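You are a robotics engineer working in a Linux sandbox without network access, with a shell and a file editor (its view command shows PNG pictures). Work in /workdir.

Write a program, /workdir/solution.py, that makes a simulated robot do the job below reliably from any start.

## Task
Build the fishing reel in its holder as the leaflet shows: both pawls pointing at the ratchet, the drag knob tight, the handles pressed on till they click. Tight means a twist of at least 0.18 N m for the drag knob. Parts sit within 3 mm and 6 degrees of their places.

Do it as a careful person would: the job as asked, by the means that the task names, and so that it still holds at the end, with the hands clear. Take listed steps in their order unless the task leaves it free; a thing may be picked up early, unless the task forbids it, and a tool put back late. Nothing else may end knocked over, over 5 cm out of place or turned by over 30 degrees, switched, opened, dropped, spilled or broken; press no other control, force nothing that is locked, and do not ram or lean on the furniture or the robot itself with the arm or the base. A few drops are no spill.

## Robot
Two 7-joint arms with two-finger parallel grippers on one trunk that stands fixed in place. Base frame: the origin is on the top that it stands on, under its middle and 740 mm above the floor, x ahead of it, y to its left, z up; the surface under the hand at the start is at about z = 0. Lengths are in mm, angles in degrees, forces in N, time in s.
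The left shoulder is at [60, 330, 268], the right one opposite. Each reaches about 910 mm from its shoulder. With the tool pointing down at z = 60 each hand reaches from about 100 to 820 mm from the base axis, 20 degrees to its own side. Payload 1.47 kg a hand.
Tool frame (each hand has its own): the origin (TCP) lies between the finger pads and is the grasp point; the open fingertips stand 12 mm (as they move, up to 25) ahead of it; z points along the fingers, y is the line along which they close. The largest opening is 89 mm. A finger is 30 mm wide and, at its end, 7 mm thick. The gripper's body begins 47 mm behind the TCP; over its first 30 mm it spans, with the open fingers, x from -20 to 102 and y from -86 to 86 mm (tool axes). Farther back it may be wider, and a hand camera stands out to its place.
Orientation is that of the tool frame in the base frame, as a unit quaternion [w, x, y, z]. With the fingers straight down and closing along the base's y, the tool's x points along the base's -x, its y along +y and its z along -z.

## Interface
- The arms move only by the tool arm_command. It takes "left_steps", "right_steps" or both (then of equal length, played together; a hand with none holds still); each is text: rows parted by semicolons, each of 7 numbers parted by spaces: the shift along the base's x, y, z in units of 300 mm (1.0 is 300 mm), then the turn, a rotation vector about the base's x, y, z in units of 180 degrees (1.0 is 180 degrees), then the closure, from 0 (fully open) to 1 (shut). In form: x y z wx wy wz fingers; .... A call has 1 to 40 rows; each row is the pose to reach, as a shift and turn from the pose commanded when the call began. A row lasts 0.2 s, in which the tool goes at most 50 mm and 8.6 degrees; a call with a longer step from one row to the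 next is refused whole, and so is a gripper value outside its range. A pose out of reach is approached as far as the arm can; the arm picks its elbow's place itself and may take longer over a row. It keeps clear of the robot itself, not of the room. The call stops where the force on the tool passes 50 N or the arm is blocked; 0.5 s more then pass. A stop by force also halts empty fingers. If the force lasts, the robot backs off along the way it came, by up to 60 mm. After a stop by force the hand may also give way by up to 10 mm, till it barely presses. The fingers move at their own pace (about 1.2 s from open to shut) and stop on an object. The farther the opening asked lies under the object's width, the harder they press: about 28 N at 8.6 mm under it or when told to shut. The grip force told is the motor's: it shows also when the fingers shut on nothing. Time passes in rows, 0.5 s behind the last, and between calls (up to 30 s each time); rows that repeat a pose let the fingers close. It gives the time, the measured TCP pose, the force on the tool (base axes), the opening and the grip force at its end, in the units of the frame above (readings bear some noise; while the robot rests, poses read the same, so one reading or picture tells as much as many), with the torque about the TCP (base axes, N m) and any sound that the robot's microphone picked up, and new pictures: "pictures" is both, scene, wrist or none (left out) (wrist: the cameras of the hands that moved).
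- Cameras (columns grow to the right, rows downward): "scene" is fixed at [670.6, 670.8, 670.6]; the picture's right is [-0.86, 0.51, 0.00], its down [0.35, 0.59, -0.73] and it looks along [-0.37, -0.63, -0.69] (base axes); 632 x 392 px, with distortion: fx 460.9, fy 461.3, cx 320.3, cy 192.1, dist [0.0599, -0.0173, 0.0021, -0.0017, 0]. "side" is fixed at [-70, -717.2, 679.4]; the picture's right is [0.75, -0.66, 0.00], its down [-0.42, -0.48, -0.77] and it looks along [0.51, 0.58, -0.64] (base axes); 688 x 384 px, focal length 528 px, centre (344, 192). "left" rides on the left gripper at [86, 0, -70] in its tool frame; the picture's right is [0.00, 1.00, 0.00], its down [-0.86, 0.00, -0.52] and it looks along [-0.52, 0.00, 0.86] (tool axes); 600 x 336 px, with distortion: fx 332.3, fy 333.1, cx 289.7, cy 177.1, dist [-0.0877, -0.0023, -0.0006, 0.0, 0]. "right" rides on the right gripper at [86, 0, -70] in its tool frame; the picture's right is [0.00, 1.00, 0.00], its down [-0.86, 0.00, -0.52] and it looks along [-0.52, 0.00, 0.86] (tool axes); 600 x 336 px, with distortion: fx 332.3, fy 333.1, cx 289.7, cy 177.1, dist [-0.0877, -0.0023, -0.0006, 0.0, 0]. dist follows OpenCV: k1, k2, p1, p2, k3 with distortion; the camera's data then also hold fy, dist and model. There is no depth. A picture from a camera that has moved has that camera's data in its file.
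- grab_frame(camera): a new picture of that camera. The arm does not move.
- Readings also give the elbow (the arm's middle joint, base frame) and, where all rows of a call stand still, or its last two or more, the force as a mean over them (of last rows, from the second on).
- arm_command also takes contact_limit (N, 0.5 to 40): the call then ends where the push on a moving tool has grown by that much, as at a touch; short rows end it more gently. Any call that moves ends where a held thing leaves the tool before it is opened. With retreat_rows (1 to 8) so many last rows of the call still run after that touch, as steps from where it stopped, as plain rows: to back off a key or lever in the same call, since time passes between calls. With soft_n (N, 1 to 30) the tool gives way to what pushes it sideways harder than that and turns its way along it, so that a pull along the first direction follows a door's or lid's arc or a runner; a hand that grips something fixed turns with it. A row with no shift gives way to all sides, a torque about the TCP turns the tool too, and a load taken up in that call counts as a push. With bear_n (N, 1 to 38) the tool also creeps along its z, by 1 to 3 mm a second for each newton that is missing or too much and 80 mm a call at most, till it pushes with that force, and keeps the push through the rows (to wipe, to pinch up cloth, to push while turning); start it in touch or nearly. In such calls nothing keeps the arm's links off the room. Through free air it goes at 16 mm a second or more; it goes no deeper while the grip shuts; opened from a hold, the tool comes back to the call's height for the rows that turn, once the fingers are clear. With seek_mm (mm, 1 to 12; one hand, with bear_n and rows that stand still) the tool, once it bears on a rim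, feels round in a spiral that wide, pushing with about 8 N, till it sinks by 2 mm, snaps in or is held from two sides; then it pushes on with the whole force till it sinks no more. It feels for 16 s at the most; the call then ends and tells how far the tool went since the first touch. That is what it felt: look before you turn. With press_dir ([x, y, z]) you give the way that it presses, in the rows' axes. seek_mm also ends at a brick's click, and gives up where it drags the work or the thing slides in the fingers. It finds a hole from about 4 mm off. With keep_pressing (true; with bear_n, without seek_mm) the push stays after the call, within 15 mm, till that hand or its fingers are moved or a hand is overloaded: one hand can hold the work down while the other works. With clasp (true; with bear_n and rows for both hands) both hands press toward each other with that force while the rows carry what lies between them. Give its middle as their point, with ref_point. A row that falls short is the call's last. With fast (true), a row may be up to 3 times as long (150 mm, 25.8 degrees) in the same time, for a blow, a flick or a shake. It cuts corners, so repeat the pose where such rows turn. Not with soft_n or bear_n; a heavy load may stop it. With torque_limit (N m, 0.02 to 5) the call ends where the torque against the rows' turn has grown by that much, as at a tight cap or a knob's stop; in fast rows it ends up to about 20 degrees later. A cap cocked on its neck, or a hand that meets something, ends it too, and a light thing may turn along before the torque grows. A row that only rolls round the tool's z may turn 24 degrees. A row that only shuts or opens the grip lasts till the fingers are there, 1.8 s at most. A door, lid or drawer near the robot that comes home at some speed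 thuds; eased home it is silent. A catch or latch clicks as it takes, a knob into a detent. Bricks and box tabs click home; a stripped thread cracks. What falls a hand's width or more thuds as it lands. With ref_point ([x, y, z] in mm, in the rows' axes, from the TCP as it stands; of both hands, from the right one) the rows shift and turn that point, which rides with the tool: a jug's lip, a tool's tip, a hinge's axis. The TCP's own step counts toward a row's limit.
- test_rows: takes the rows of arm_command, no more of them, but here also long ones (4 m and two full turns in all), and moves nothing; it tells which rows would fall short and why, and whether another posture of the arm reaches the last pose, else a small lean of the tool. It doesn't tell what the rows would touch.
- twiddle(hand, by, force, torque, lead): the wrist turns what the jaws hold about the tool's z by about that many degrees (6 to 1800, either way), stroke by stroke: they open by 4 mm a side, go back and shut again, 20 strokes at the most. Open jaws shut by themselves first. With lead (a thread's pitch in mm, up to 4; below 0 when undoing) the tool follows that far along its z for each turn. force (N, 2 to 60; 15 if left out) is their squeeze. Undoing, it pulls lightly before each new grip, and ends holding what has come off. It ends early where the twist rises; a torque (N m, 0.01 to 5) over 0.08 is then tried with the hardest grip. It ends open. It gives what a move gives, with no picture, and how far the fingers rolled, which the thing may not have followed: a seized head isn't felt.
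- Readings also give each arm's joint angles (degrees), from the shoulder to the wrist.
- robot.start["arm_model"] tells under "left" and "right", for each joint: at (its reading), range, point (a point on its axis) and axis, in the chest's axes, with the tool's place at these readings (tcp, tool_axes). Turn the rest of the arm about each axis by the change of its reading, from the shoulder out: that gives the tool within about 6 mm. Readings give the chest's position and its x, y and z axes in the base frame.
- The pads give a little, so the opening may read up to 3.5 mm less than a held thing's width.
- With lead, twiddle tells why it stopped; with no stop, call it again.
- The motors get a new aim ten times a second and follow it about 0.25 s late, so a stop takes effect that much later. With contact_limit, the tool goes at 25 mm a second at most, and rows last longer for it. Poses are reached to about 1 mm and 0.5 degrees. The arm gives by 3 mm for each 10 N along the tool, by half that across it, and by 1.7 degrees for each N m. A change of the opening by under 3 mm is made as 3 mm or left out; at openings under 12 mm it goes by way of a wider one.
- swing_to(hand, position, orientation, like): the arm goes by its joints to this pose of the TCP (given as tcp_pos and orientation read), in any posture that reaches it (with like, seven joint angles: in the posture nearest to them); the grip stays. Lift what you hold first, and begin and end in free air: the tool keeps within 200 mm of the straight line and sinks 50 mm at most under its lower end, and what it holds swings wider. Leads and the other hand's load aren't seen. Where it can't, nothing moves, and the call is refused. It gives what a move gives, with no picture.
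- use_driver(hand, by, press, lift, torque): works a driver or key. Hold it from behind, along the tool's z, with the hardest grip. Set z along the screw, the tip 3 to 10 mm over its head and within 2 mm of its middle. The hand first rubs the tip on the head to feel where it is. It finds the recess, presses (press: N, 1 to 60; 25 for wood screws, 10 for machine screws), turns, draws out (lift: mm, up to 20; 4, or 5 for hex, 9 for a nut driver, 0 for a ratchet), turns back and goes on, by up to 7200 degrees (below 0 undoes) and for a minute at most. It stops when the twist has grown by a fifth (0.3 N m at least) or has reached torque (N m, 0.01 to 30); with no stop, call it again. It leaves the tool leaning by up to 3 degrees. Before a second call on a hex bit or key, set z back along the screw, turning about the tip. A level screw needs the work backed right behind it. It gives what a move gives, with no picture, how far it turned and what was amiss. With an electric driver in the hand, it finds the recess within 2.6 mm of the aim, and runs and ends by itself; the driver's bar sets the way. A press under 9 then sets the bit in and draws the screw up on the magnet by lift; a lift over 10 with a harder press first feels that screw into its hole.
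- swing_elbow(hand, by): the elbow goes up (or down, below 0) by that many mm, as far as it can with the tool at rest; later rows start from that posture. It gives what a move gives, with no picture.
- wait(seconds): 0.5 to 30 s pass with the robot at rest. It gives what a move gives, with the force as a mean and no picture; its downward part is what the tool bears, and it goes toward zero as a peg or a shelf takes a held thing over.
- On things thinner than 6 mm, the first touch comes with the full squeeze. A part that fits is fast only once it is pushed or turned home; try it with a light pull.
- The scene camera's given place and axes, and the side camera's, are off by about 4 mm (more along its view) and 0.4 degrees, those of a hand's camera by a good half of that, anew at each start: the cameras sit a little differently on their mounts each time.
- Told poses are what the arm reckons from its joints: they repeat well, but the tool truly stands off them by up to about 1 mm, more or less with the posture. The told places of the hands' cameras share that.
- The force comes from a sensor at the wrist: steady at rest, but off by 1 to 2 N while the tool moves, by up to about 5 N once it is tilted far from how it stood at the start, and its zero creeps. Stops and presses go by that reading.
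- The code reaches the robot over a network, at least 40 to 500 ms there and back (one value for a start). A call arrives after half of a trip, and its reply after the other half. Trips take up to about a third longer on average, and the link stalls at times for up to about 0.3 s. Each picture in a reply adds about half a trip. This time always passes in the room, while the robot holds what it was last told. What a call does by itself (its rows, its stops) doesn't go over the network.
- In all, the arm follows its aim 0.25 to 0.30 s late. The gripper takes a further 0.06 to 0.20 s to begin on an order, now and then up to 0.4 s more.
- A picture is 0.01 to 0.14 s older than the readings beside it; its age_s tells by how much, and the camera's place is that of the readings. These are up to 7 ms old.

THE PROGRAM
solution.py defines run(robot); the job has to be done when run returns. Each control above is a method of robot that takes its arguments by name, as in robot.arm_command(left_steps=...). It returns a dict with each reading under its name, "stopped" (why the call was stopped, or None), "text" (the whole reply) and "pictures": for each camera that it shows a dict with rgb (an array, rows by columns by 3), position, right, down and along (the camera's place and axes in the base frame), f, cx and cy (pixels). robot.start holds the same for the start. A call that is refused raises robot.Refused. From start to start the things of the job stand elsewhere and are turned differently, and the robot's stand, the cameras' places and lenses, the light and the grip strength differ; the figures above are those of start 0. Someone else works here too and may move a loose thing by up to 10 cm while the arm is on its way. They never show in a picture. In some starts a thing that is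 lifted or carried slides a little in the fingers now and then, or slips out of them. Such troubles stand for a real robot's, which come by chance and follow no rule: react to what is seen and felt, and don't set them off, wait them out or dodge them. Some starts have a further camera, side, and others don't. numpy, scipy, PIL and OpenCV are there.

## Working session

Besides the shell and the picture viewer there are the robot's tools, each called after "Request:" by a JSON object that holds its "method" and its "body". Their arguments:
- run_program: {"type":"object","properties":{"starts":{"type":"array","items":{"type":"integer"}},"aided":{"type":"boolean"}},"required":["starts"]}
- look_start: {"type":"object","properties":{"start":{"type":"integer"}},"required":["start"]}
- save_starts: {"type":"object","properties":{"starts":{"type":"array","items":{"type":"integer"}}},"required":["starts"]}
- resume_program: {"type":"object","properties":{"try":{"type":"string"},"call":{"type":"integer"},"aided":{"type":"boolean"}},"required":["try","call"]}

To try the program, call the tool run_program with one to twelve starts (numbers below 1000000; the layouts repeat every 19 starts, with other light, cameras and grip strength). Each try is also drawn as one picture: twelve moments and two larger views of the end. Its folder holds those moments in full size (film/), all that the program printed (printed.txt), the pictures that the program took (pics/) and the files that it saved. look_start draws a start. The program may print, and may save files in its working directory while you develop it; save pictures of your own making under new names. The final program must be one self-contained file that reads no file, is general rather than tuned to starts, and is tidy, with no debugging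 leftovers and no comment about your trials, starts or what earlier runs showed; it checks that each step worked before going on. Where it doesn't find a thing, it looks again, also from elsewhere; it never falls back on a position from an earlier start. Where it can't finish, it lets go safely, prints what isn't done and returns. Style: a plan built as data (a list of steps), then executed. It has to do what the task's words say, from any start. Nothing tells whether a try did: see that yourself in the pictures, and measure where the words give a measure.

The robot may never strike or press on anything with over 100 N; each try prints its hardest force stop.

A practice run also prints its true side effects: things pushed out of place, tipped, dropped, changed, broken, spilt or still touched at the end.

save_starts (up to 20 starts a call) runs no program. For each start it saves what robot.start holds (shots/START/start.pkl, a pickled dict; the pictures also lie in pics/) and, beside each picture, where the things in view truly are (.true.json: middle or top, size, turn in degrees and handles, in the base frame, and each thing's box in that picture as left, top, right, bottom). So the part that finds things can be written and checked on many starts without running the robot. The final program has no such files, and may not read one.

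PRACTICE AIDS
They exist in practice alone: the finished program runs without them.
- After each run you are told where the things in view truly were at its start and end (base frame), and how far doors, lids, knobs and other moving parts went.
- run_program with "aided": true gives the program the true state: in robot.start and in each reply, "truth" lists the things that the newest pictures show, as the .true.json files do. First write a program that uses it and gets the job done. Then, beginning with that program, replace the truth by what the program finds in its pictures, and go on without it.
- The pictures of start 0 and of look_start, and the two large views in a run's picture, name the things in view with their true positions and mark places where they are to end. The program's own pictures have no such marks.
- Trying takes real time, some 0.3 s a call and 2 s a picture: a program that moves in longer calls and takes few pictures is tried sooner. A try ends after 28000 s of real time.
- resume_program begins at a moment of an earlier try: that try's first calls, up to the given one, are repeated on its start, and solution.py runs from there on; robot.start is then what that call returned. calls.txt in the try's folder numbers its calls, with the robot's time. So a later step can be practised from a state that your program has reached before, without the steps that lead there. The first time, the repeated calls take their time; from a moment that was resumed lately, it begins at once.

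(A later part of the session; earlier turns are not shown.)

```bash
cd /workdir; cat $(ls -d runs/* | tail -1)/printed.txt | cut -c1-600
```

```text
{'stopped': None, 'text': 'right hand would fall short: row 2, 3, 4 (row 2: joint 4 at its end (1 is at the shoulder); short by 130.0 mm and 0.0 degrees; no clear posture reaches the last pose from here)', 'right hand would fall short': 'row 2, 3, 4 (row 2: joint 4 at its end (1 is at the shoulder); short by 130.0 mm and 0.0 degrees; no clear posture reaches the last pose from here)', 'pictures': {}}
{'stopped': None, 'text': 'every row is in reach', 'every row is in reach': '', 'pictures': {}}
{'stopped': None, 'text': 'every row is in reach', 'every row is in reach': '', 'pictures': {}}
clock: 5.1
left_tcp_pos: [340.4, 192.7, 342.9]
left_orientation: [0.0, 0.001, 1.0, 0.001]
left_ft_force: [0.0, 0.0, 0.0]
left_wrist_torque: [0.0, 0.0, 0.0]
left_width: 88.8
left_grip_force: 0.2
left_joint angles: [62.7, -37.0, -25.4, 126.9, -15.1, 87.4, -137.5]
left_elbow: [17.0, 463.0, 531.0]
right_tcp_pos: [359.8, -290.0, 99.7]
right_orientation: [-0.001, 0.709, -0.705, -0.001]
right_ft_force: [0.0, 0.0, 0.2]
right_wrist_torque: [-0.02, 0.0, 0.01]
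right_width: 88.8
right_grip_force: 0.0
right_joint angles: [119.3, -63.8, -82.1, 139.2, 113.3, -75.3, -13.0]
right_elbow: [231.9, -531.2, 404.0]
chest position: [-0.1, 0.0, 267.9]
chest axes: [[1.0, 0.0, 0.0], [0.0, 1.0, 0.0], [0.0, 0.0, 1.0]]
dict_keys(['stopped', 'text', 'clock', 'left_tcp_pos', 'left_orientation', 'left_ft_force', 'left_wrist_torque', 'left_width', 'left_grip_force', 'left_joint angles', 'left_elbow', 'right_tcp_pos', 'right_orientation', 'right_ft_force', 'right_wrist_torque', 'right_width', 'right_grip_force', 'right_joint angles', 'right_elbow', 'chest position', 'chest axes', 'pictures'])
swing t 5.1 right p [ 359.8 -290.    99.7] q [-0.001, 0.709, -0.705, -0.001] F [0.0, 0.0, 0.2] T [-0.02, 0.0, 0.01] w 88.8 gf 0.0 J [119.3, -63.8, -82.1, 139.2, 113.3, -75.3, -13.0] stop None
wait t 6.2 right p [ 360.2 -290.3   99.7] q [-0.001, 0.708, -0.706, -0.001] F [0.0, -0.1, 0.3] T [0.0, 0.0, 0.0] w 88.8 gf 0.0 J [119.2, -63.8, -82.1, 139.2, 113.3, -75.2, -13.1] stop None
wait t 7.3 right p [ 360.2 -290.3   99.7] q [-0.001, 0.708, -0.706, -0.001] F [0.0, -0.1, 0.3] T [0.0, 0.0, 0.0] w 88.8 gf 0.0 J [119.2, -63.8, -82.1, 139.2, 113.3, -75.2, -13.1] stop None
wait t 8.3 right p [ 360.2 -290.3   99.7] q [-0.001, 0.708, -0.706, -0.001] F [0.0, -0.2, 0.2] T [0.02, 0.0, 0.01] w 88.8 gf 0.1 J [119.2, -63.8, -82.1, 139.2, 113.3, -75.2, -13.1] stop None
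[0, 0, 0] t 9.2 right p [ 360.2 -290.3   99.7] q [-0.001, 0.708, -0.706, -0.001] F [0.2, 0.1, 0.4] T [-0.03, 0.03, 0.0] w 88.8 gf 0.0 J [119.2, -63.8, -82.1, 139.2, 113.3, -75.2, -13.1] stop None
[0.2, 0, 0] t 10.0 right p [ 360.2 -290.3   99.7] q [-0.001, 0.708, -0.706, -0.001] F [0.0, 0.1, 0.4] T [-0.02, -0.01, 0.0] w 88.8 gf 0.0 J [119.2, -63.8, -82.1, 139.2, 113.3, -75.2, -13.1] stop None
[0.2, 0, 0] t 10.8 right p [ 360.2 -290.3   99.7] q [-0.001, 0.708, -0.706, -0.001] F [0.0, -0.2, 0.2] T [0.02, 0.0, 0.01] w 88.8 gf 0.0 J [119.2, -63.8, -82.1, 139.2, 113.3, -75.2, -13.1] stop None
[0.2, 0, 0] t 11.6 right p [ 360.2 -290.3   99.7] q [-0.001, 0.708, -0.706, -0.001] F [0.1, 0.0, 0.1] T [-0.01, 0.01, 0.0] w 88.8 gf 0.1 J [119.2, -63.8, -82.1, 139.2, 113.3, -75.2, -13.1] stop None
[0.2, 0, 0] t 12.4 right p [ 360.2 -290.3   99.7] q [-0.001, 0.708, -0.706, -0.001] F [0.2, 0.0, 0.1] T [-0.02, 0.03, 0.01] w 88.8 gf 0.1 J [119.2, -63.8, -82.1, 139.2, 113.3, -75.2, -13.1] stop None
[-0.2, 0, 0] t 13.2 right p [ 360.2 -290.3   99.7] q [-0.001, 0.708, -0.706, -0.001] F [0.0, -0.1, 0.3] T [0.0, -0.01, 0.0] w 88.8 gf 0.2 J [119.2, -63.8, -82.1, 139.2, 113.3, -75.2, -13.1] stop None
[-0.2, 0, 0] t 14.1 right p [ 360.2 -290.3   99.7] q [-0.001, 0.708, -0.706, -0.001] F [0.3, -0.1, 0.0] T [0.0, 0.04, 0.0] w 88.8 gf 0.1 J [119.2, -63.8, -82.1, 139.2, 113.3, -75.2, -13.1] stop None
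[-0.2, 0, 0] t 14.9 right p [ 360.2 -290.3   99.7] q [-0.001, 0.708, -0.706, -0.001] F [0.2, 0.0, 0.2] T [-0.01, 0.02, 0.0] w 88.8 gf 0.1 J [119.2, -63.8, -82.1, 139.2, 113.3, -75.2, -13.1] stop None
[-0.2, 0, 0] t 15.7 right p [ 360.2 -290.3   99.7] q [-0.001, 0.708, -0.706, -0.001] F [0.0, 0.1, 0.3] T [-0.03, 0.0, 0.01] w 88.8 gf 0.0 J [119.2, -63.8, -82.1, 139.2, 113.3, -75.2, -13.1] stop None
[0, 0.5, 0] t 16.5 right p [ 360.2 -290.3   99.7] q [-0.001, 0.708, -0.706, -0.001] F [0.1, 0.2, 0.2] T [-0.04, 0.01, 0.01] w 88.8 gf 0.1 J [119.2, -63.8, -82.1, 139.2, 113.3, -75.2, -13.1] stop None
[0, 0.5, 0] t 17.3 right p [ 359.8 -288.8   99.6] q [-0.001, 0.708, -0.706, -0.001] F [0.0, 0.1, 0.1] T [-0.03, 0.0, 0.0] w 88.8 gf 0.2 J [119.4, -63.7, -82.1, 139.2, 113.3, -75.1, -12.8] stop None
[0, -0.5, 0] t 18.1 right p [ 359.8 -288.8   99.6] q [-0.001, 0.708, -0.706, -0.001] F [-0.1, 0.2, 0.3] T [-0.05, -0.01, -0.01] w 88.8 gf 0.0 J [119.4, -63.7, -82.1, 139.2, 113.3, -75.1, -12.8] stop None
[0, -0.5, 0] t 18.9 right p [ 360.2 -290.3   99.7] q [-0.001, 0.708, -0.706, -0.001] F [0.0, 0.0, -0.2] T [-0.01, 0.0, 0.0] w 88.8 gf 0.1 J [119.2, -63.8, -82.1, 139.2, 113.3, -75.2, -13.1] stop None
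[0, 0, -2] t 19.8 right p [ 360.2 -290.2   97.7] q [-0.001, 0.708, -0.706, -0.001] F [0.1, -0.2, -0.2] T [0.02, 0.0, 0.01] w 88.8 gf 0.1 J [119.2, -63.8, -82.4, 139.3, 113.0, -74.9, -13.0] stop None
[0, 0, 2] t 20.6 right p [ 360.1 -290.1   99.8] q [-0.001, 0.708, -0.706, 0.0] F [0.2, 0.1, 0.2] T [-0.02, 0.03, 0.0] w 88.8 gf 0.1 J [119.1, -63.7, -82.1, 139.2, 113.3, -75.1, -13.1] stop None
[10, 0, 0] t 21.4 right p [ 370.1 -290.3   99.8] q [-0.001, 0.708, -0.706, -0.001] F [0.0, -0.1, 0.1] T [0.01, -0.01, 0.0] w 88.8 gf 0.0 J [120.3, -63.9, -83.2, 136.9, 113.0, -75.5, -14.5] stop None
[-10, 0, 0] t 22.2 right p [ 360.5 -290.2   99.6] q [-0.001, 0.709, -0.705, 0.0] F [0.2, 0.1, 0.4] T [-0.01, 0.03, -0.01] w 88.8 gf 0.1 J [119.2, -63.4, -82.2, 139.1, 113.4, -74.8, -13.3] stop None
[0, 0, -40] t 23.0 right p [ 359.8 -289.6   60. ] q [0.0, 0.708, -0.706, -0.001] F [0.1, 0.0, 0.0] T [-0.02, 0.02, 0.0] w 88.8 gf 0.0 J [121.2, -64.5, -88.7, 141.1, 107.7, -71.1, -10.5] stop None
grip 0 t 23.9 right p [ 360.1 -289.8   60.1] q [-0.001, 0.708, -0.706, -0.001] F [0.2, -0.1, 0.4] T [0.0, 0.02, 0.0] w 88.8 gf 0.1 J [121.1, -64.4, -88.7, 141.2, 107.6, -71.0, -10.6] stop None
touch t 26.9 right p [ 360.1 -289.4   12.4] q [-0.001, 0.708, -0.706, -0.001] F [-0.2, 0.4, 0.8] T [-0.02, 0.04, -0.02] w 88.8 gf 0.3 J [124.4, -65.7, -97.2, 142.4, 100.1, -66.5, -7.1] stop stopped in row 11 (right hand): the force on the tool changed by as much as was asked; the commanded pose now lies on the row's line, as far along as the tool got
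clock: 26.9
left_tcp_pos: [340.4, 192.8, 342.9]
left_orientation: [0.0, 0.001, 1.0, 0.001]
left_ft_force: [-0.2, 0.0, 0.0]
left_wrist_torque: [0.0, -0.03, 0.0]
left_width: 88.8
left_grip_force: 0.0
left_joint angles: [62.7, -37.0, -25.4, 126.9, -15.1, 87.4, -137.5]
left_elbow: [17.0, 463.0, 531.0]
right_tcp_pos: [360.1, -289.4, 12.4]
right_orientation: [-0.001, 0.708, -0.706, -0.001]
right_ft_force: [-0.2, 0.4, 0.8]
right_wrist_torque: [-0.02, 0.04, -0.02]
right_width: 88.8
right_grip_force: 0.3
right_joint angles: [124.4, -65.7, -97.2, 142.4, 100.1, -66.5, -7.1]
right_elbow: [254.9, -523.0, 382.9]
right joints allow a turn about the tool's z of: [240.0, -170.0]
chest position: [-0.1, 0.0, 267.9]
chest axes: [[1.0, 0.0, 0.0], [0.0, 1.0, 0.0], [0.0, 0.0, 1.0]]
stopped in row 11 (right hand): the force on the tool changed by as much as was asked; the commanded pose now lies on the row's line, as far along as the tool got
wait t 27.9 right p [ 360.3 -289.7   12.4] q [-0.001, 0.708, -0.706, -0.001] F [0.0, 0.2, 0.6] T [-0.03, 0.06, -0.01] w 88.8 gf 0.2 J [124.4, -65.7, -97.2, 142.4, 100.1, -66.5, -7.1] stop None
up20 t 28.7 right p [ 359.7 -289.9   32.1] q [-0.001, 0.708, -0.706, 0.0] F [0.0, 0.2, 0.0] T [-0.05, 0.0, -0.01] w 88.8 gf 0.0 J [122.9, -64.7, -93.7, 142.2, 103.4, -67.9, -8.6] stop None
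grip 0.25 t 30.0 right p [ 359.7 -289.9   32. ] q [-0.001, 0.708, -0.706, 0.0] F [0.1, 0.0, 0.0] T [-0.01, 0.02, -0.01] w 66.8 gf 0.0 J [122.9, -64.7, -93.7, 142.2, 103.4, -67.9, -8.6] stop None
touch t 31.6 right p [ 360.1 -290.5   19.6] q [-0.001, 0.708, -0.706, -0.001] F [0.2, 0.1, 1.3] T [0.03, 0.09, -0.02] w 67.2 gf 0.4 J [123.8, -64.8, -96.1, 142.3, 101.6, -66.6, -7.9] stop stopped in row 5 (right hand): the force on the tool changed by as much as was asked; the commanded pose now lies on the row's line, as far along as the tool got
wait t 32.6 right p [ 360.2 -290.6   19.6] q [-0.001, 0.708, -0.706, -0.001] F [0.1, 0.2, 1.1] T [0.0, 0.1, -0.02] w 67.2 gf 0.4 J [123.8, -64.8, -96.1, 142.3, 101.6, -66.6, -7.9] stop None
up20 t 33.4 right p [ 359.8 -290.4   39.8] q [-0.001, 0.708, -0.706, 0.0] F [0.2, -0.3, 0.2] T [0.04, 0.02, -0.01] w 66.8 gf 0.0 J [122.3, -63.9, -92.5, 141.9, 104.9, -68.1, -9.5] stop None
grip 0.5 t 34.9 right p [ 359.8 -290.5   39.7] q [-0.001, 0.708, -0.706, 0.0] F [0.2, 0.0, 0.0] T [0.0, 0.02, 0.0] w 43.9 gf 0.1 J [122.3, -63.9, -92.5, 141.9, 105.0, -68.1, -9.5] stop None
touch t 36.6 right p [ 359.9 -289.8   23.9] q [-0.001, 0.708, -0.706, -0.001] F [0.2, 0.3, 1.1] T [0.02, 0.08, -0.01] w 43.9 gf 0.3 J [123.6, -64.0, -95.5, 142.2, 102.6, -66.4, -8.3] stop stopped in row 5 (right hand): the force on the tool changed by as much as was asked; the commanded pose now lies on the row's line, as far along as the tool got
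wait t 37.6 right p [ 359.8 -290.    23.9] q [-0.001, 0.708, -0.706, 0.0] F [0.3, 0.1, 0.6] T [0.0, 0.06, -0.01] w 43.9 gf 0.0 J [123.6, -64.0, -95.5, 142.3, 102.6, -66.3, -8.3] stop None
up20 t 38.5 right p [ 359.8 -290.2   43.9] q [-0.002, 0.708, -0.706, 0.001] F [0.2, -0.1, -0.1] T [0.01, 0.02, -0.01] w 43.9 gf 0.0 J [122.0, -63.1, -91.8, 141.9, 105.9, -67.9, -9.9] stop None
grip 0.65 t 39.7 right p [ 359.8 -290.    43.7] q [-0.001, 0.709, -0.705, 0.0] F [0.3, -0.1, 0.1] T [0.0, 0.05, -0.01] w 30.8 gf 0.0 J [122.1, -63.1, -91.9, 141.9, 105.9, -67.9, -9.9] stop None
touch t 41.5 right p [ 359.8 -290.1   25. ] q [-0.001, 0.708, -0.706, 0.0] F [-0.3, 0.2, 1.0] T [0.0, 0.04, 0.0] w 31.2 gf 0.6 J [123.5, -63.3, -95.4, 142.2, 103.1, -65.9, -8.5] stop stopped in row 6 (right hand): the force on the tool changed by as much as was asked; the commanded pose now lies on the row's line, as far along as the tool got
wait t 42.5 right p [ 359.9 -290.3   25. ] q [-0.001, 0.708, -0.706, 0.0] F [-0.1, 0.3, 0.8] T [-0.02, 0.02, 0.0] w 30.8 gf 0.1 J [123.5, -63.3, -95.4, 142.3, 103.1, -65.9, -8.5] stop None
up20 t 43.4 right p [ 359.5 -290.3   45.2] q [-0.002, 0.708, -0.706, 0.001] F [0.2, -0.2, 0.1] T [0.02, 0.03, 0.0] w 30.8 gf 0.1 J [121.9, -62.4, -91.8, 141.9, 106.4, -67.4, -10.1] stop None
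grip 0.8 t 44.6 right p [ 359.4 -290.2   45.2] q [-0.002, 0.708, -0.706, 0.001] F [0.3, -0.1, 0.1] T [0.0, 0.04, -0.01] w 17.9 gf 0.1 J [122.0, -62.5, -91.8, 141.8, 106.4, -67.5, -10.2] stop None
touch t 46.5 right p [ 360.1 -289.7   25.4] q [-0.001, 0.708, -0.706, 0.0] F [0.0, 0.2, 0.8] T [-0.01, 0.06, 0.0] w 17.9 gf 0.2 J [123.7, -62.6, -95.6, 142.1, 103.6, -65.3, -8.7] stop stopped in row 6 (right hand): the force on the tool changed by as much as was asked; the commanded pose now lies on the row's line, as far along as the tool got
wait t 47.5 right p [ 360.2 -289.8   25.4] q [-0.001, 0.708, -0.706, 0.0] F [-0.1, 0.2, 0.6] T [-0.03, 0.03, 0.0] w 17.9 gf 0.2 J [123.6, -62.6, -95.6, 142.1, 103.5, -65.3, -8.7] stop None
up20 t 48.4 right p [ 359.6 -290.6   45.4] q [-0.002, 0.708, -0.706, 0.001] F [0.5, 0.0, 0.2] T [-0.01, 0.06, -0.01] w 17.9 gf 0.1 J [121.9, -61.8, -91.9, 141.8, 106.8, -66.9, -10.4] stop None
grip 0.9 t 49.6 right p [ 359.8 -290.3   45.3] q [-0.002, 0.708, -0.706, 0.001] F [0.4, -0.1, 0.1] T [0.01, 0.05, 0.0] w 8.1 gf 0.0 J [122.0, -61.8, -92.0, 141.7, 106.8, -66.9, -10.4] stop None
touch t 51.5 right p [ 359.5 -289.5   25.1] q [-0.001, 0.708, -0.706, 0.0] F [0.3, 0.3, 0.9] T [0.01, 0.09, 0.0] w 8.1 gf 0.2 J [123.7, -61.9, -95.7, 142.3, 103.8, -64.6, -8.7] stop stopped in row 6 (right hand): the force on the tool changed by as much as was asked; the commanded pose now lies on the row's line, as far along as the tool got
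wait t 52.5 right p [ 359.6 -289.8   25.1] q [-0.002, 0.708, -0.706, 0.001] F [0.6, 0.1, 0.5] T [0.0, 0.1, 0.01] w 8.1 gf 0.0 J [123.7, -61.9, -95.7, 142.3, 103.8, -64.6, -8.7] stop None
up20 t 53.4 right p [ 359.2 -290.1   45.4] q [-0.002, 0.708, -0.706, 0.001] F [0.5, -0.2, 0.1] T [0.03, 0.08, 0.0] w 8.1 gf 0.1 J [122.0, -61.1, -92.1, 141.8, 107.1, -66.3, -10.5] stop None
grip 1.0 t 54.6 right p [ 359.2 -290.1   45.3] q [-0.002, 0.708, -0.706, 0.001] F [0.4, 0.0, 0.1] T [0.0, 0.06, 0.0] w 0.0 gf 22.5 J [122.0, -61.1, -92.1, 141.8, 107.1, -66.3, -10.5] stop None
touch t 56.5 right p [ 359.9 -290.3   24.6] q [-0.002, 0.708, -0.706, 0.001] F [0.1, 0.4, 1.0] T [-0.04, 0.07, -0.01] w 0.0 gf 22.6 J [123.8, -61.3, -96.1, 142.2, 104.0, -64.0, -8.9] stop stopped in row 6 (right hand): the force on the tool changed by as much as was asked; the commanded pose now lies on the row's line, as far along as the tool got
wait t 57.6 right p [ 359.9 -290.4   24.6] q [-0.002, 0.708, -0.706, 0.001] F [0.1, -0.1, 0.8] T [0.03, 0.06, 0.0] w 0.0 gf 22.5 J [123.8, -61.3, -96.1, 142.2, 104.0, -64.0, -8.9] stop None
up20 t 58.4 right p [ 359.9 -290.1   45. ] q [-0.003, 0.708, -0.706, 0.001] F [0.5, -0.1, 0.2] T [0.01, 0.07, -0.01] w 0.0 gf 22.3 J [122.1, -60.5, -92.3, 141.7, 107.4, -65.7, -10.7] stop None
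 t 59.2 right p [ 360.2 -290.3   29.1] q [-0.002, 0.708, -0.706, 0.001] F [0.3, 0.0, 0.2] T [-0.01, 0.04, 0.0] w 0.0 gf 22.3 J [123.5, -60.8, -95.4, 142.0, 105.0, -64.1, -9.6] stop None
bear5 t 61.8 right p [ 359.5 -290.3   24.2] q [-0.001, 0.708, -0.706, 0.001] F [-0.5, -0.4, 6.4] T [-0.03, 0.1, -0.02] w 0.0 gf 22.4 J [124.0, -60.7, -96.3, 142.2, 104.3, -63.6, -9.0] stop None
clock: 61.8
left_tcp_pos: [340.3, 192.8, 342.9]
left_orientation: [0.0, 0.001, 1.0, 0.001]
left_ft_force: [-0.2, 0.0, -0.2]
left_mean force: [-0.21, 0.07, -0.25]
left_wrist_torque: [0.0, -0.03, 0.0]
left_width: 88.8
left_grip_force: 0.0
left_joint angles: [62.7, -37.0, -25.4, 126.9, -15.1, 87.4, -137.5]
left_elbow: [17.0, 463.0, 531.0]
right_tcp_pos: [359.5, -290.3, 24.2]
right_orientation: [-0.001, 0.708, -0.706, 0.001]
right_ft_force: [-0.5, -0.4, 6.4]
right_mean force: [-0.1, -0.28, 3.92]
right_wrist_torque: [-0.03, 0.1, -0.02]
right_width: 0.0
right_grip_force: 22.4
right_joint angles: [124.0, -60.7, -96.3, 142.2, 104.3, -63.6, -9.0]
right_elbow: [248.1, -514.9, 406.1]
right joints allow a turn about the tool's z of: [250.0, -170.0]
chest position: [-0.1, 0.0, 267.9]
chest axes: [[1.0, 0.0, 0.0001], [0.0, 1.0, -0.0001], [-0.0001, 0.0001, 1.0]]
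bear15 t 64.4 right p [ 359.5 -290.3   24.2] q [-0.001, 0.708, -0.706, 0.001] F [-2.0, -1.4, 14.3] T [0.03, 0.16, -0.03] w 0.0 gf 22.3 J [124.0, -60.7, -96.3, 142.2, 104.3, -63.5, -9.0] stop None
bear30 t 67.0 right p [ 359.5 -290.3   24.2] q [-0.001, 0.708, -0.706, 0.001] F [-4.8, -2.4, 27.4] T [0.04, 0.23, -0.06] w 0.0 gf 22.0 J [124.1, -60.6, -96.4, 142.2, 104.3, -63.5, -9.0] stop None
up20 t 67.9 right p [ 359.6 -290.    33.3] q [-0.002, 0.708, -0.706, 0.001] F [0.4, -0.2, 0.1] T [0.01, 0.06, -0.01] w 0.0 gf 22.5 J [123.1, -60.1, -94.7, 142.0, 105.9, -64.0, -10.0] stop None
 t 68.7 right p [ 359.7 -289.9   24.4] q [-0.001, 0.708, -0.706, 0.001] F [-2.8, -1.0, 15.2] T [-0.01, 0.16, -0.03] w 0.0 gf 22.8 J [124.1, -60.2, -96.5, 142.1, 104.6, -63.1, -9.2] stop None
seek t 85.5 right p [ 361.1 -290.7   24.4] q [-0.001, -0.704, 0.71, 0.001] F [1.3, 1.8, 3.6] T [-0.01, 0.0, 0.01] w 0.0 gf 22.7 J [124.4, -59.1, -97.1, 141.4, 105.7, -62.1, -9.6] stop None
clock: 85.5
left_tcp_pos: [340.4, 192.8, 342.9]
left_orientation: [0.0, 0.001, 1.0, 0.001]
left_ft_force: [-0.3, 0.0, -0.1]
left_mean force: [-0.24, 0.0, -0.18]
left_wrist_torque: [-0.01, -0.04, 0.0]
left_width: 88.8
left_grip_force: 0.1
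left_joint angles: [62.7, -37.0, -25.4, 126.9, -15.0, 87.4, -137.5]
left_elbow: [17.0, 463.0, 531.0]
right_tcp_pos: [361.1, -290.7, 24.4]
right_orientation: [-0.001, -0.704, 0.71, 0.001]
right_ft_force: [1.3, 1.8, 3.6]
right_mean force: [0.33, -0.03, 5.38]
right_wrist_torque: [-0.01, 0.0, 0.01]
right_width: 0.0
right_grip_force: 22.7
right_joint angles: [124.4, -59.1, -97.1, 141.4, 105.7, -62.1, -9.6]
right_elbow: [246.9, -511.0, 413.0]
right joints allow a turn about the tool's z of: [250.0, -170.0]
the right tool went since the first touch: [1.4, -0.5, 0.0]
chest position: [-0.1, 0.0, 267.9]
chest axes: [[1.0, 0.0, 0.0], [0.0, 1.0, 0.0], [0.0, 0.0, 1.0]]
up t 86.9 right p [ 360.4 -291.6   63.3] q [0.001, -0.707, 0.708, -0.001] F [0.2, 0.0, 0.3] T [-0.01, 0.02, -0.01] w 86.5 gf 0.1 J [120.8, -57.6, -90.0, 140.5, 111.8, -65.5, -13.4] stop None
```

```bash
cd /workdir; cat > dev/lib1.py <<'E'
import numpy as np, cv2, json, pickle, time
from scipy.spatial.transform import Rotation as Rot
def quat2R(q): return Rot.from_quat([q[1],q[2],q[3],q[0]])
def R2quat(R):
    q=R.as_quat(); return [float(q[3]),float(q[0]),float(q[1]),float(q[2])]
def wrap(a): return (a+180)%360-180
def tool(head=0,lean=0):
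    """head: direction from TCP to camera; lean>0: wrist leans to the camera side"""
    return Rot.from_euler('z',head,degrees=True)*Rot.from_euler('y',lean,degrees=True)*Rot.from_euler('x',180,degrees=True)
BASE={'left':np.array([60,330.]),'right':np.array([60,-330.])}
CAM=np.array([86.,0,-70]);ALONG=np.array([-0.5171,0,0.8559])
SHOTS=[]
class Arm:
    def __init__(s,robot,side,st):
        s.robot=robot;s.side=side;s.st=st;s.grip=0.0;s.base=BASE[side]
    @property
    def p(s): return np.array(s.st['r'][s.side+'_tcp_pos'],float)
    @property
    def R(s): return quat2R(s.st['r'][s.side+'_orientation'])
    def rd(s,k): return s.st['r'][s.side+'_'+k]
    def rows(s,rows,**kw):
        t=';'.join(' '.join('%.6f'%v for v in [*(np.array(d)/300),*(np.array(w)/180),g]) for d,w,g in rows)
        r=s.robot.arm_command(**{s.side+'_steps':t},**kw); s.st['r']=r; s.grip=rows[-1][2]
        return r
    def move(s,p=None,R=None,grip=None,step=45,astep=8,hold=0,**kw):
        d=np.zeros(3) if p is None else np.array(p,float)-s.p
        w=np.zeros(3) if R is None else (R*s.R.inv()).as_rotvec(degrees=True)
        g=s.grip if grip is None else grip
        n=int(max(1,np.ceil(np.linalg.norm(d)/step),np.ceil(np.linalg.norm(w)/astep)))
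        return s.rows([(d*k/n,w*k/n,g) for k in range(1,n+1)]+[(d,w,g)]*hold,**kw)
    def azim(s,p): return np.degrees(np.arctan2(p[1]-s.base[1],p[0]-s.base[0]))
    def state(s):
        p=s.p;M=s.R.as_matrix()
        head=np.degrees(np.arctan2(-M[0,1],M[1,1]))+180
        lean=np.degrees(np.arctan2(-M[2,0],-M[2,2]))
        j7=s.rd('joint angles')[6]*(1 if s.side=='left' else -1)
        a=j7+wrap(head-s.azim(p)-j7)
        return np.array([s.azim(p),np.linalg.norm(p[:2]-s.base),p[2],a,lean])
    def pose(s,v):
        return np.array([*(s.base+v[1]*np.array([np.cos(np.radians(v[0])),np.sin(np.radians(v[0]))])),v[2]]),tool(v[0]+v[3],v[4])
    def travel(s,p,head,lean=0,**kw):
        p=np.array(p,float)
        v0=s.state();v1=np.array([s.azim(p),np.linalg.norm(p[:2]-s.base),p[2],wrap(head-s.azim(p)),lean])
        n=1
        while True:
            P=[(s.p,s.R)]+[s.pose(v0+(v1-v0)*k/n) for k in range(1,n+1)]
            if all(np.linalg.norm(a[0]-b[0])<45 and np.degrees((a[1]*b[1].inv()).magnitude())<8 for a,b in zip(P,P[1:])): break
            n+=1
        P=P[1:]
        while P:
            c,P=P[:20],P[20:]
            r=s.rows([(q-s.p,(R*s.R.inv()).as_rotvec(degrees=True),s.grip) for q,R in c]+([] if P else [(c[-1][0]-s.p,(c[-1][1]*s.R.inv()).as_rotvec(degrees=True),s.grip)]),**kw)
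        return r
    def look(s,tag=''):
        r=s.robot.grab_frame(camera=s.side)
        SHOTS.append(dict(tag=tag,side=s.side,pic=r['pictures'][s.side],p=s.p,q=s.rd('orientation'),w=s.rd('width'),J=s.rd('joint angles'),truth=r.get('truth')))
        return r
    def say(s,tag=''):
        r=s.st['r']
        print(tag,'t',r['clock'],s.side,'p',s.p,'q',s.rd('orientation'),'F',s.rd('ft_force'),'T',s.rd('wrist_torque'),'w',s.rd('width'),'gf',s.rd('grip_force'),'J',s.rd('joint angles'),'stop',(r['stopped'] or '')[:60])
def view(arm,target,dist,a=0,lean=0,tag=''):
    head=arm.azim(target)+a
    R=tool(head,lean)
    p=np.array(target,float)-R.apply(CAM+ALONG*dist)
    arm.travel(p,head,lean); arm.say('view '+tag)
    return arm.look(tag)
def truth(r,name): return [t for t in r['truth'] if t['name']==name]
def dump(): pickle.dump(SHOTS,open('shots.pkl','wb'))
E
cat > dev/e1.py <<'E'
def run(robot):
    st={'r':robot.start}
    L=Arm(robot,'left',st);A=Arm(robot,'right',st)
    print(L.state(),A.state())
    L.travel([340,400,300],100)
    A.travel([370,-40,150],100)
    rng=np.random.default_rng(0)
    cmd=A.p.copy()
    seq=[[0,0,-5]]*6+[[0,0,5]]*6+[[0,0,-1]]*6+[[0,0,-0.5]]*6+[[0.3,0,0]]*8+[[0,0.3,0]]*8+[[0.3,0,2],[0,0,-2]]*5+[[0,0.3,2],[0,0,-2]]*5+[[0,0,3],[0,0,-3]]*4
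    for d in seq:
        A.rows([(d,[0,0,0],0)]*2);cmd+=d
        print(d,'err',np.round(A.p-cmd,2),A.rd('joint angles'),A.rd('orientation'))
    H=[370,-40,12]
    for a in (0,-50,-100,-150,50,100,150):
        view(A,H,230,a,0,'holder')
    view(A,H,260,150,-31,'holder')
    view(A,H,260,0,-31,'holder')
    for nm,t,d in (('knob',[470,-259,10],140),('handle',[462,-407,8],140)):
        for a in (-150,-90,90,150) if nm=='knob' else (150,90,0,-90,-150):
            view(A,t,d,a,0,nm)
        view(A,t,d,-150 if nm!='knob' else 150,-31,nm)
    A.travel([400,-400,250],180-30)
    for a,l in ((150,0),(90,0),(0,0),(-90,0),(-150,0),(-150,-31)):
        view(L,[252,129,25],190,a,l,'frame')
    for nm,t in (('pawl',[389,230,8]),('board',[474,161,22])):
        for a,l in ((-150,-31),(-150,0),(-90,0),(0,0),(90,0),(150,0)):
            view(L,t,140 if nm=='pawl' else 160,a,l,nm)
    dump()
E
cat dev/lib1.py dev/e1.py > solution.py
```

```text
(no output)
```

Request:
{"method": "run_program", "body": {"starts": [4], "aided": true}}

```text
start 4: the program ran to its end; ended at 220 s after 153 calls; force stops 0; side effects: none; picture: runs/006_start4/film.png
truly, at the start (base frame, mm): reel frame middle [252.0, 129.0, 37.0], turned -39.0 degrees; brass ratchet middle [277.0, 335.0, 7.0], turned -5.0 degrees; steel pawl middle [219.0, 280.0, 6.0], turned 65.0 degrees; steel pawl middle [389.0, 230.0, 6.0], turned 45.0 degrees; cork washer middle [489.0, 192.0, 23.0], turned -116.0 degrees; reel spool middle [221.0, -240.0, 19.0], turned 51.0 degrees; brass washer middle [459.0, 129.0, 22.0], turned -116.0 degrees; drag knob middle [470.0, -259.0, 8.0], turned 39.0 degrees; reel handle middle [460.0, -314.0, 8.0], turned 110.0 degrees; reel handle middle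 [462.0, -407.0, 8.0], turned 100.0 degrees; fishing reel leaflet middle [656.0, -77.0, 133.0], turned -87.0 degrees; peg board middle [474.0, 161.0, 12.0], turned -116.0 degrees; fishing bobber middle [665.0, 510.0, 15.0], turned -90.0 degrees; fishing bobber middle [715.0, 450.0, 15.0], turned -90.0 degrees
truly, at the end (base frame, mm): reel frame middle [252.0, 129.0, 37.0], turned -39.0 degrees; brass ratchet middle [277.0, 335.0, 7.0], turned -5.0 degrees; steel pawl middle [219.0, 280.0, 6.0], turned 65.0 degrees; steel pawl middle [389.0, 230.0, 6.0], turned 45.0 degrees; cork washer middle [489.0, 192.0, 23.0], turned -116.0 degrees; reel spool middle [221.0, -240.0, 19.0], turned 51.0 degrees; brass washer middle [459.0, 129.0, 22.0], turned -116.0 degrees; drag knob middle [405.0, -233.0, 8.0], turned 38.0 degrees; reel handle middle [460.0, -314.0, 8.0], turned 110.0 degrees; reel handle middle [462.0, -407.0, 8.0], turned 100.0 degrees; peg board middle [474.0, 161.0, 12.0], turned -116.0 degrees; fishing reel leaflet middle [656.0, -77.0, 133.0], turned -87.0 degrees; fishing bobber middle [715.0, 450.0, 15.0], turned -90.0 degrees; book middle [646.0, -582.0, 17.0], turned 11.0 degrees; fishing bobber middle [665.0, 510.0, 15.0], turned -90.0 degrees
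[0.0, 0.1, 0.0] T [-0.01, -0.01, 0.01] w 88.9 gf 0.1 J [62.2, -33.2, -16.5, 165.4, -12.0, 47.1, -139.7] stop 
view frame t 178.8 left p [288.1 118.5 110.6] q [-0.264, 0.138, 0.954, 0.04] F [0.1, 0.5, -0.1] T [-0.06, 0.06, 0.01] w 88.9 gf 0.0 J [67.1, 4.6, -31.5, 132.8, 12.2, 73.5, -168.0] stop 
view pawl t 181.0 left p [425.6 238.8  44.1] q [-0.266, -0.11, 0.957, -0.031] F [-0.2, -0.1, -0.5] T [0.0, 0.03, 0.0] w 88.9 gf 0.0 J [35.1, 25.2, -28.7, 119.9, 22.7, 70.2, -175.3] stop 
view pawl t 182.9 left p [401.6 232.9  57.5] q [0.001, -0.116, 0.993, 0.0] F [0.0, 0.4, 0.2] T [-0.04, 0.02, 0.01] w 88.9 gf 0.0 J [46.5, -2.5, -31.0, 152.3, -2.7, 29.8, -148.8] stop 
view pawl t 185.6 left p [393.5 243.   58. ] q [-0.002, -0.593, 0.805, -0.002] F [-0.3, 0.0, -0.3] T [0.01, -0.04, 0.0] w 88.9 gf 0.1 J [41.1, -4.6, -27.2, 154.4, -3.7, 29.6, -90.1] stop 
view pawl t 189.1 left p [375.8 233.8  57.7] q [0.001, 0.989, -0.147, -0.001] F [0.1, 0.2, -0.1] T [-0.01, 0.01, 0.0] w 88.9 gf 0.2 J [32.9, -6.8, -16.7, 157.1, -3.7, 29.5, 2.7] stop 
view pawl t 192.6 left p [384.9 217.3  57.5] q [0.001, 0.802, 0.597, -0.001] F [-0.2, 0.1, -0.1] T [-0.01, -0.03, 0.0] w 88.9 gf 0.2 J [26.3, -4.1, -7.3, 154.5, -0.8, 29.6, 93.0] stop 
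view pawl t 195.4 left p [398.5 219.7  57.9] q [0.001, 0.4, 0.916, 0.0] F [-0.2, 0.0, 0.3] T [0.01, -0.03, 0.01] w 88.9 gf 0.1 J [22.5, -2.1, -4.5, 152.2, -0.2, 29.9, 151.1] stop 
view board t 205.0 left p [511.9 165.8  78. ] q [-0.269, -0.064, 0.961, -0.017] F [-0.3, -0.1, 0.0] T [0.01, 0.01, 0.0] w 88.9 gf 0.1 J [5.3, 36.2, 11.5, 92.4, 5.4, 80.9, -158.2] stop 
view board t 206.9 left p [477.  161.3  88.8] q [0.002, -0.068, 0.998, -0.001] F [0.1, 0.1, -0.2] T [0.01, 0.02, 0.0] w 88.9 gf 0.1 J [10.0, 8.6, 12.1, 132.0, -2.8, 39.4, -148.1] stop 
view board t 209.6 left p [475.4 164.3  88.6] q [0.001, -0.556, 0.831, 0.0] F [-0.1, -0.2, -0.2] T [0.03, -0.02, 0.0] w 88.9 gf 0.0 J [14.3, 8.2, 7.5, 132.4, -1.9, 39.4, -89.1] stop 
view board t 213.1 left p [470.7 161.4  88.9] q [0.002, 0.981, -0.191, 0.001] F [-0.1, 0.2, -0.2] T [-0.02, 0.0, 0.0] w 88.9 gf 0.0 J [20.6, 7.5, 1.6, 133.1, 0.0, 39.2, 0.1] stop 
view board t 216.6 left p [473.1 157.9  89.2] q [0.0, 0.83, 0.557, 0.001] F [-0.3, 0.2, -0.2] T [-0.02, -0.06, 0.01] w 88.9 gf 0.0 J [27.1, 8.1, -4.5, 132.3, 0.8, 39.5, 89.8] stop 
view board t 219.3 left p [475.9 159.2  89.2] q [0.001, 0.439, 0.898, 0.0] F [-0.2, 0.3, 0.1] T [-0.02, -0.04, 0.01] w 88.9 gf 0.1 J [31.3, 8.5, -9.0, 131.9, 2.1, 39.6, 148.6] stop
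```

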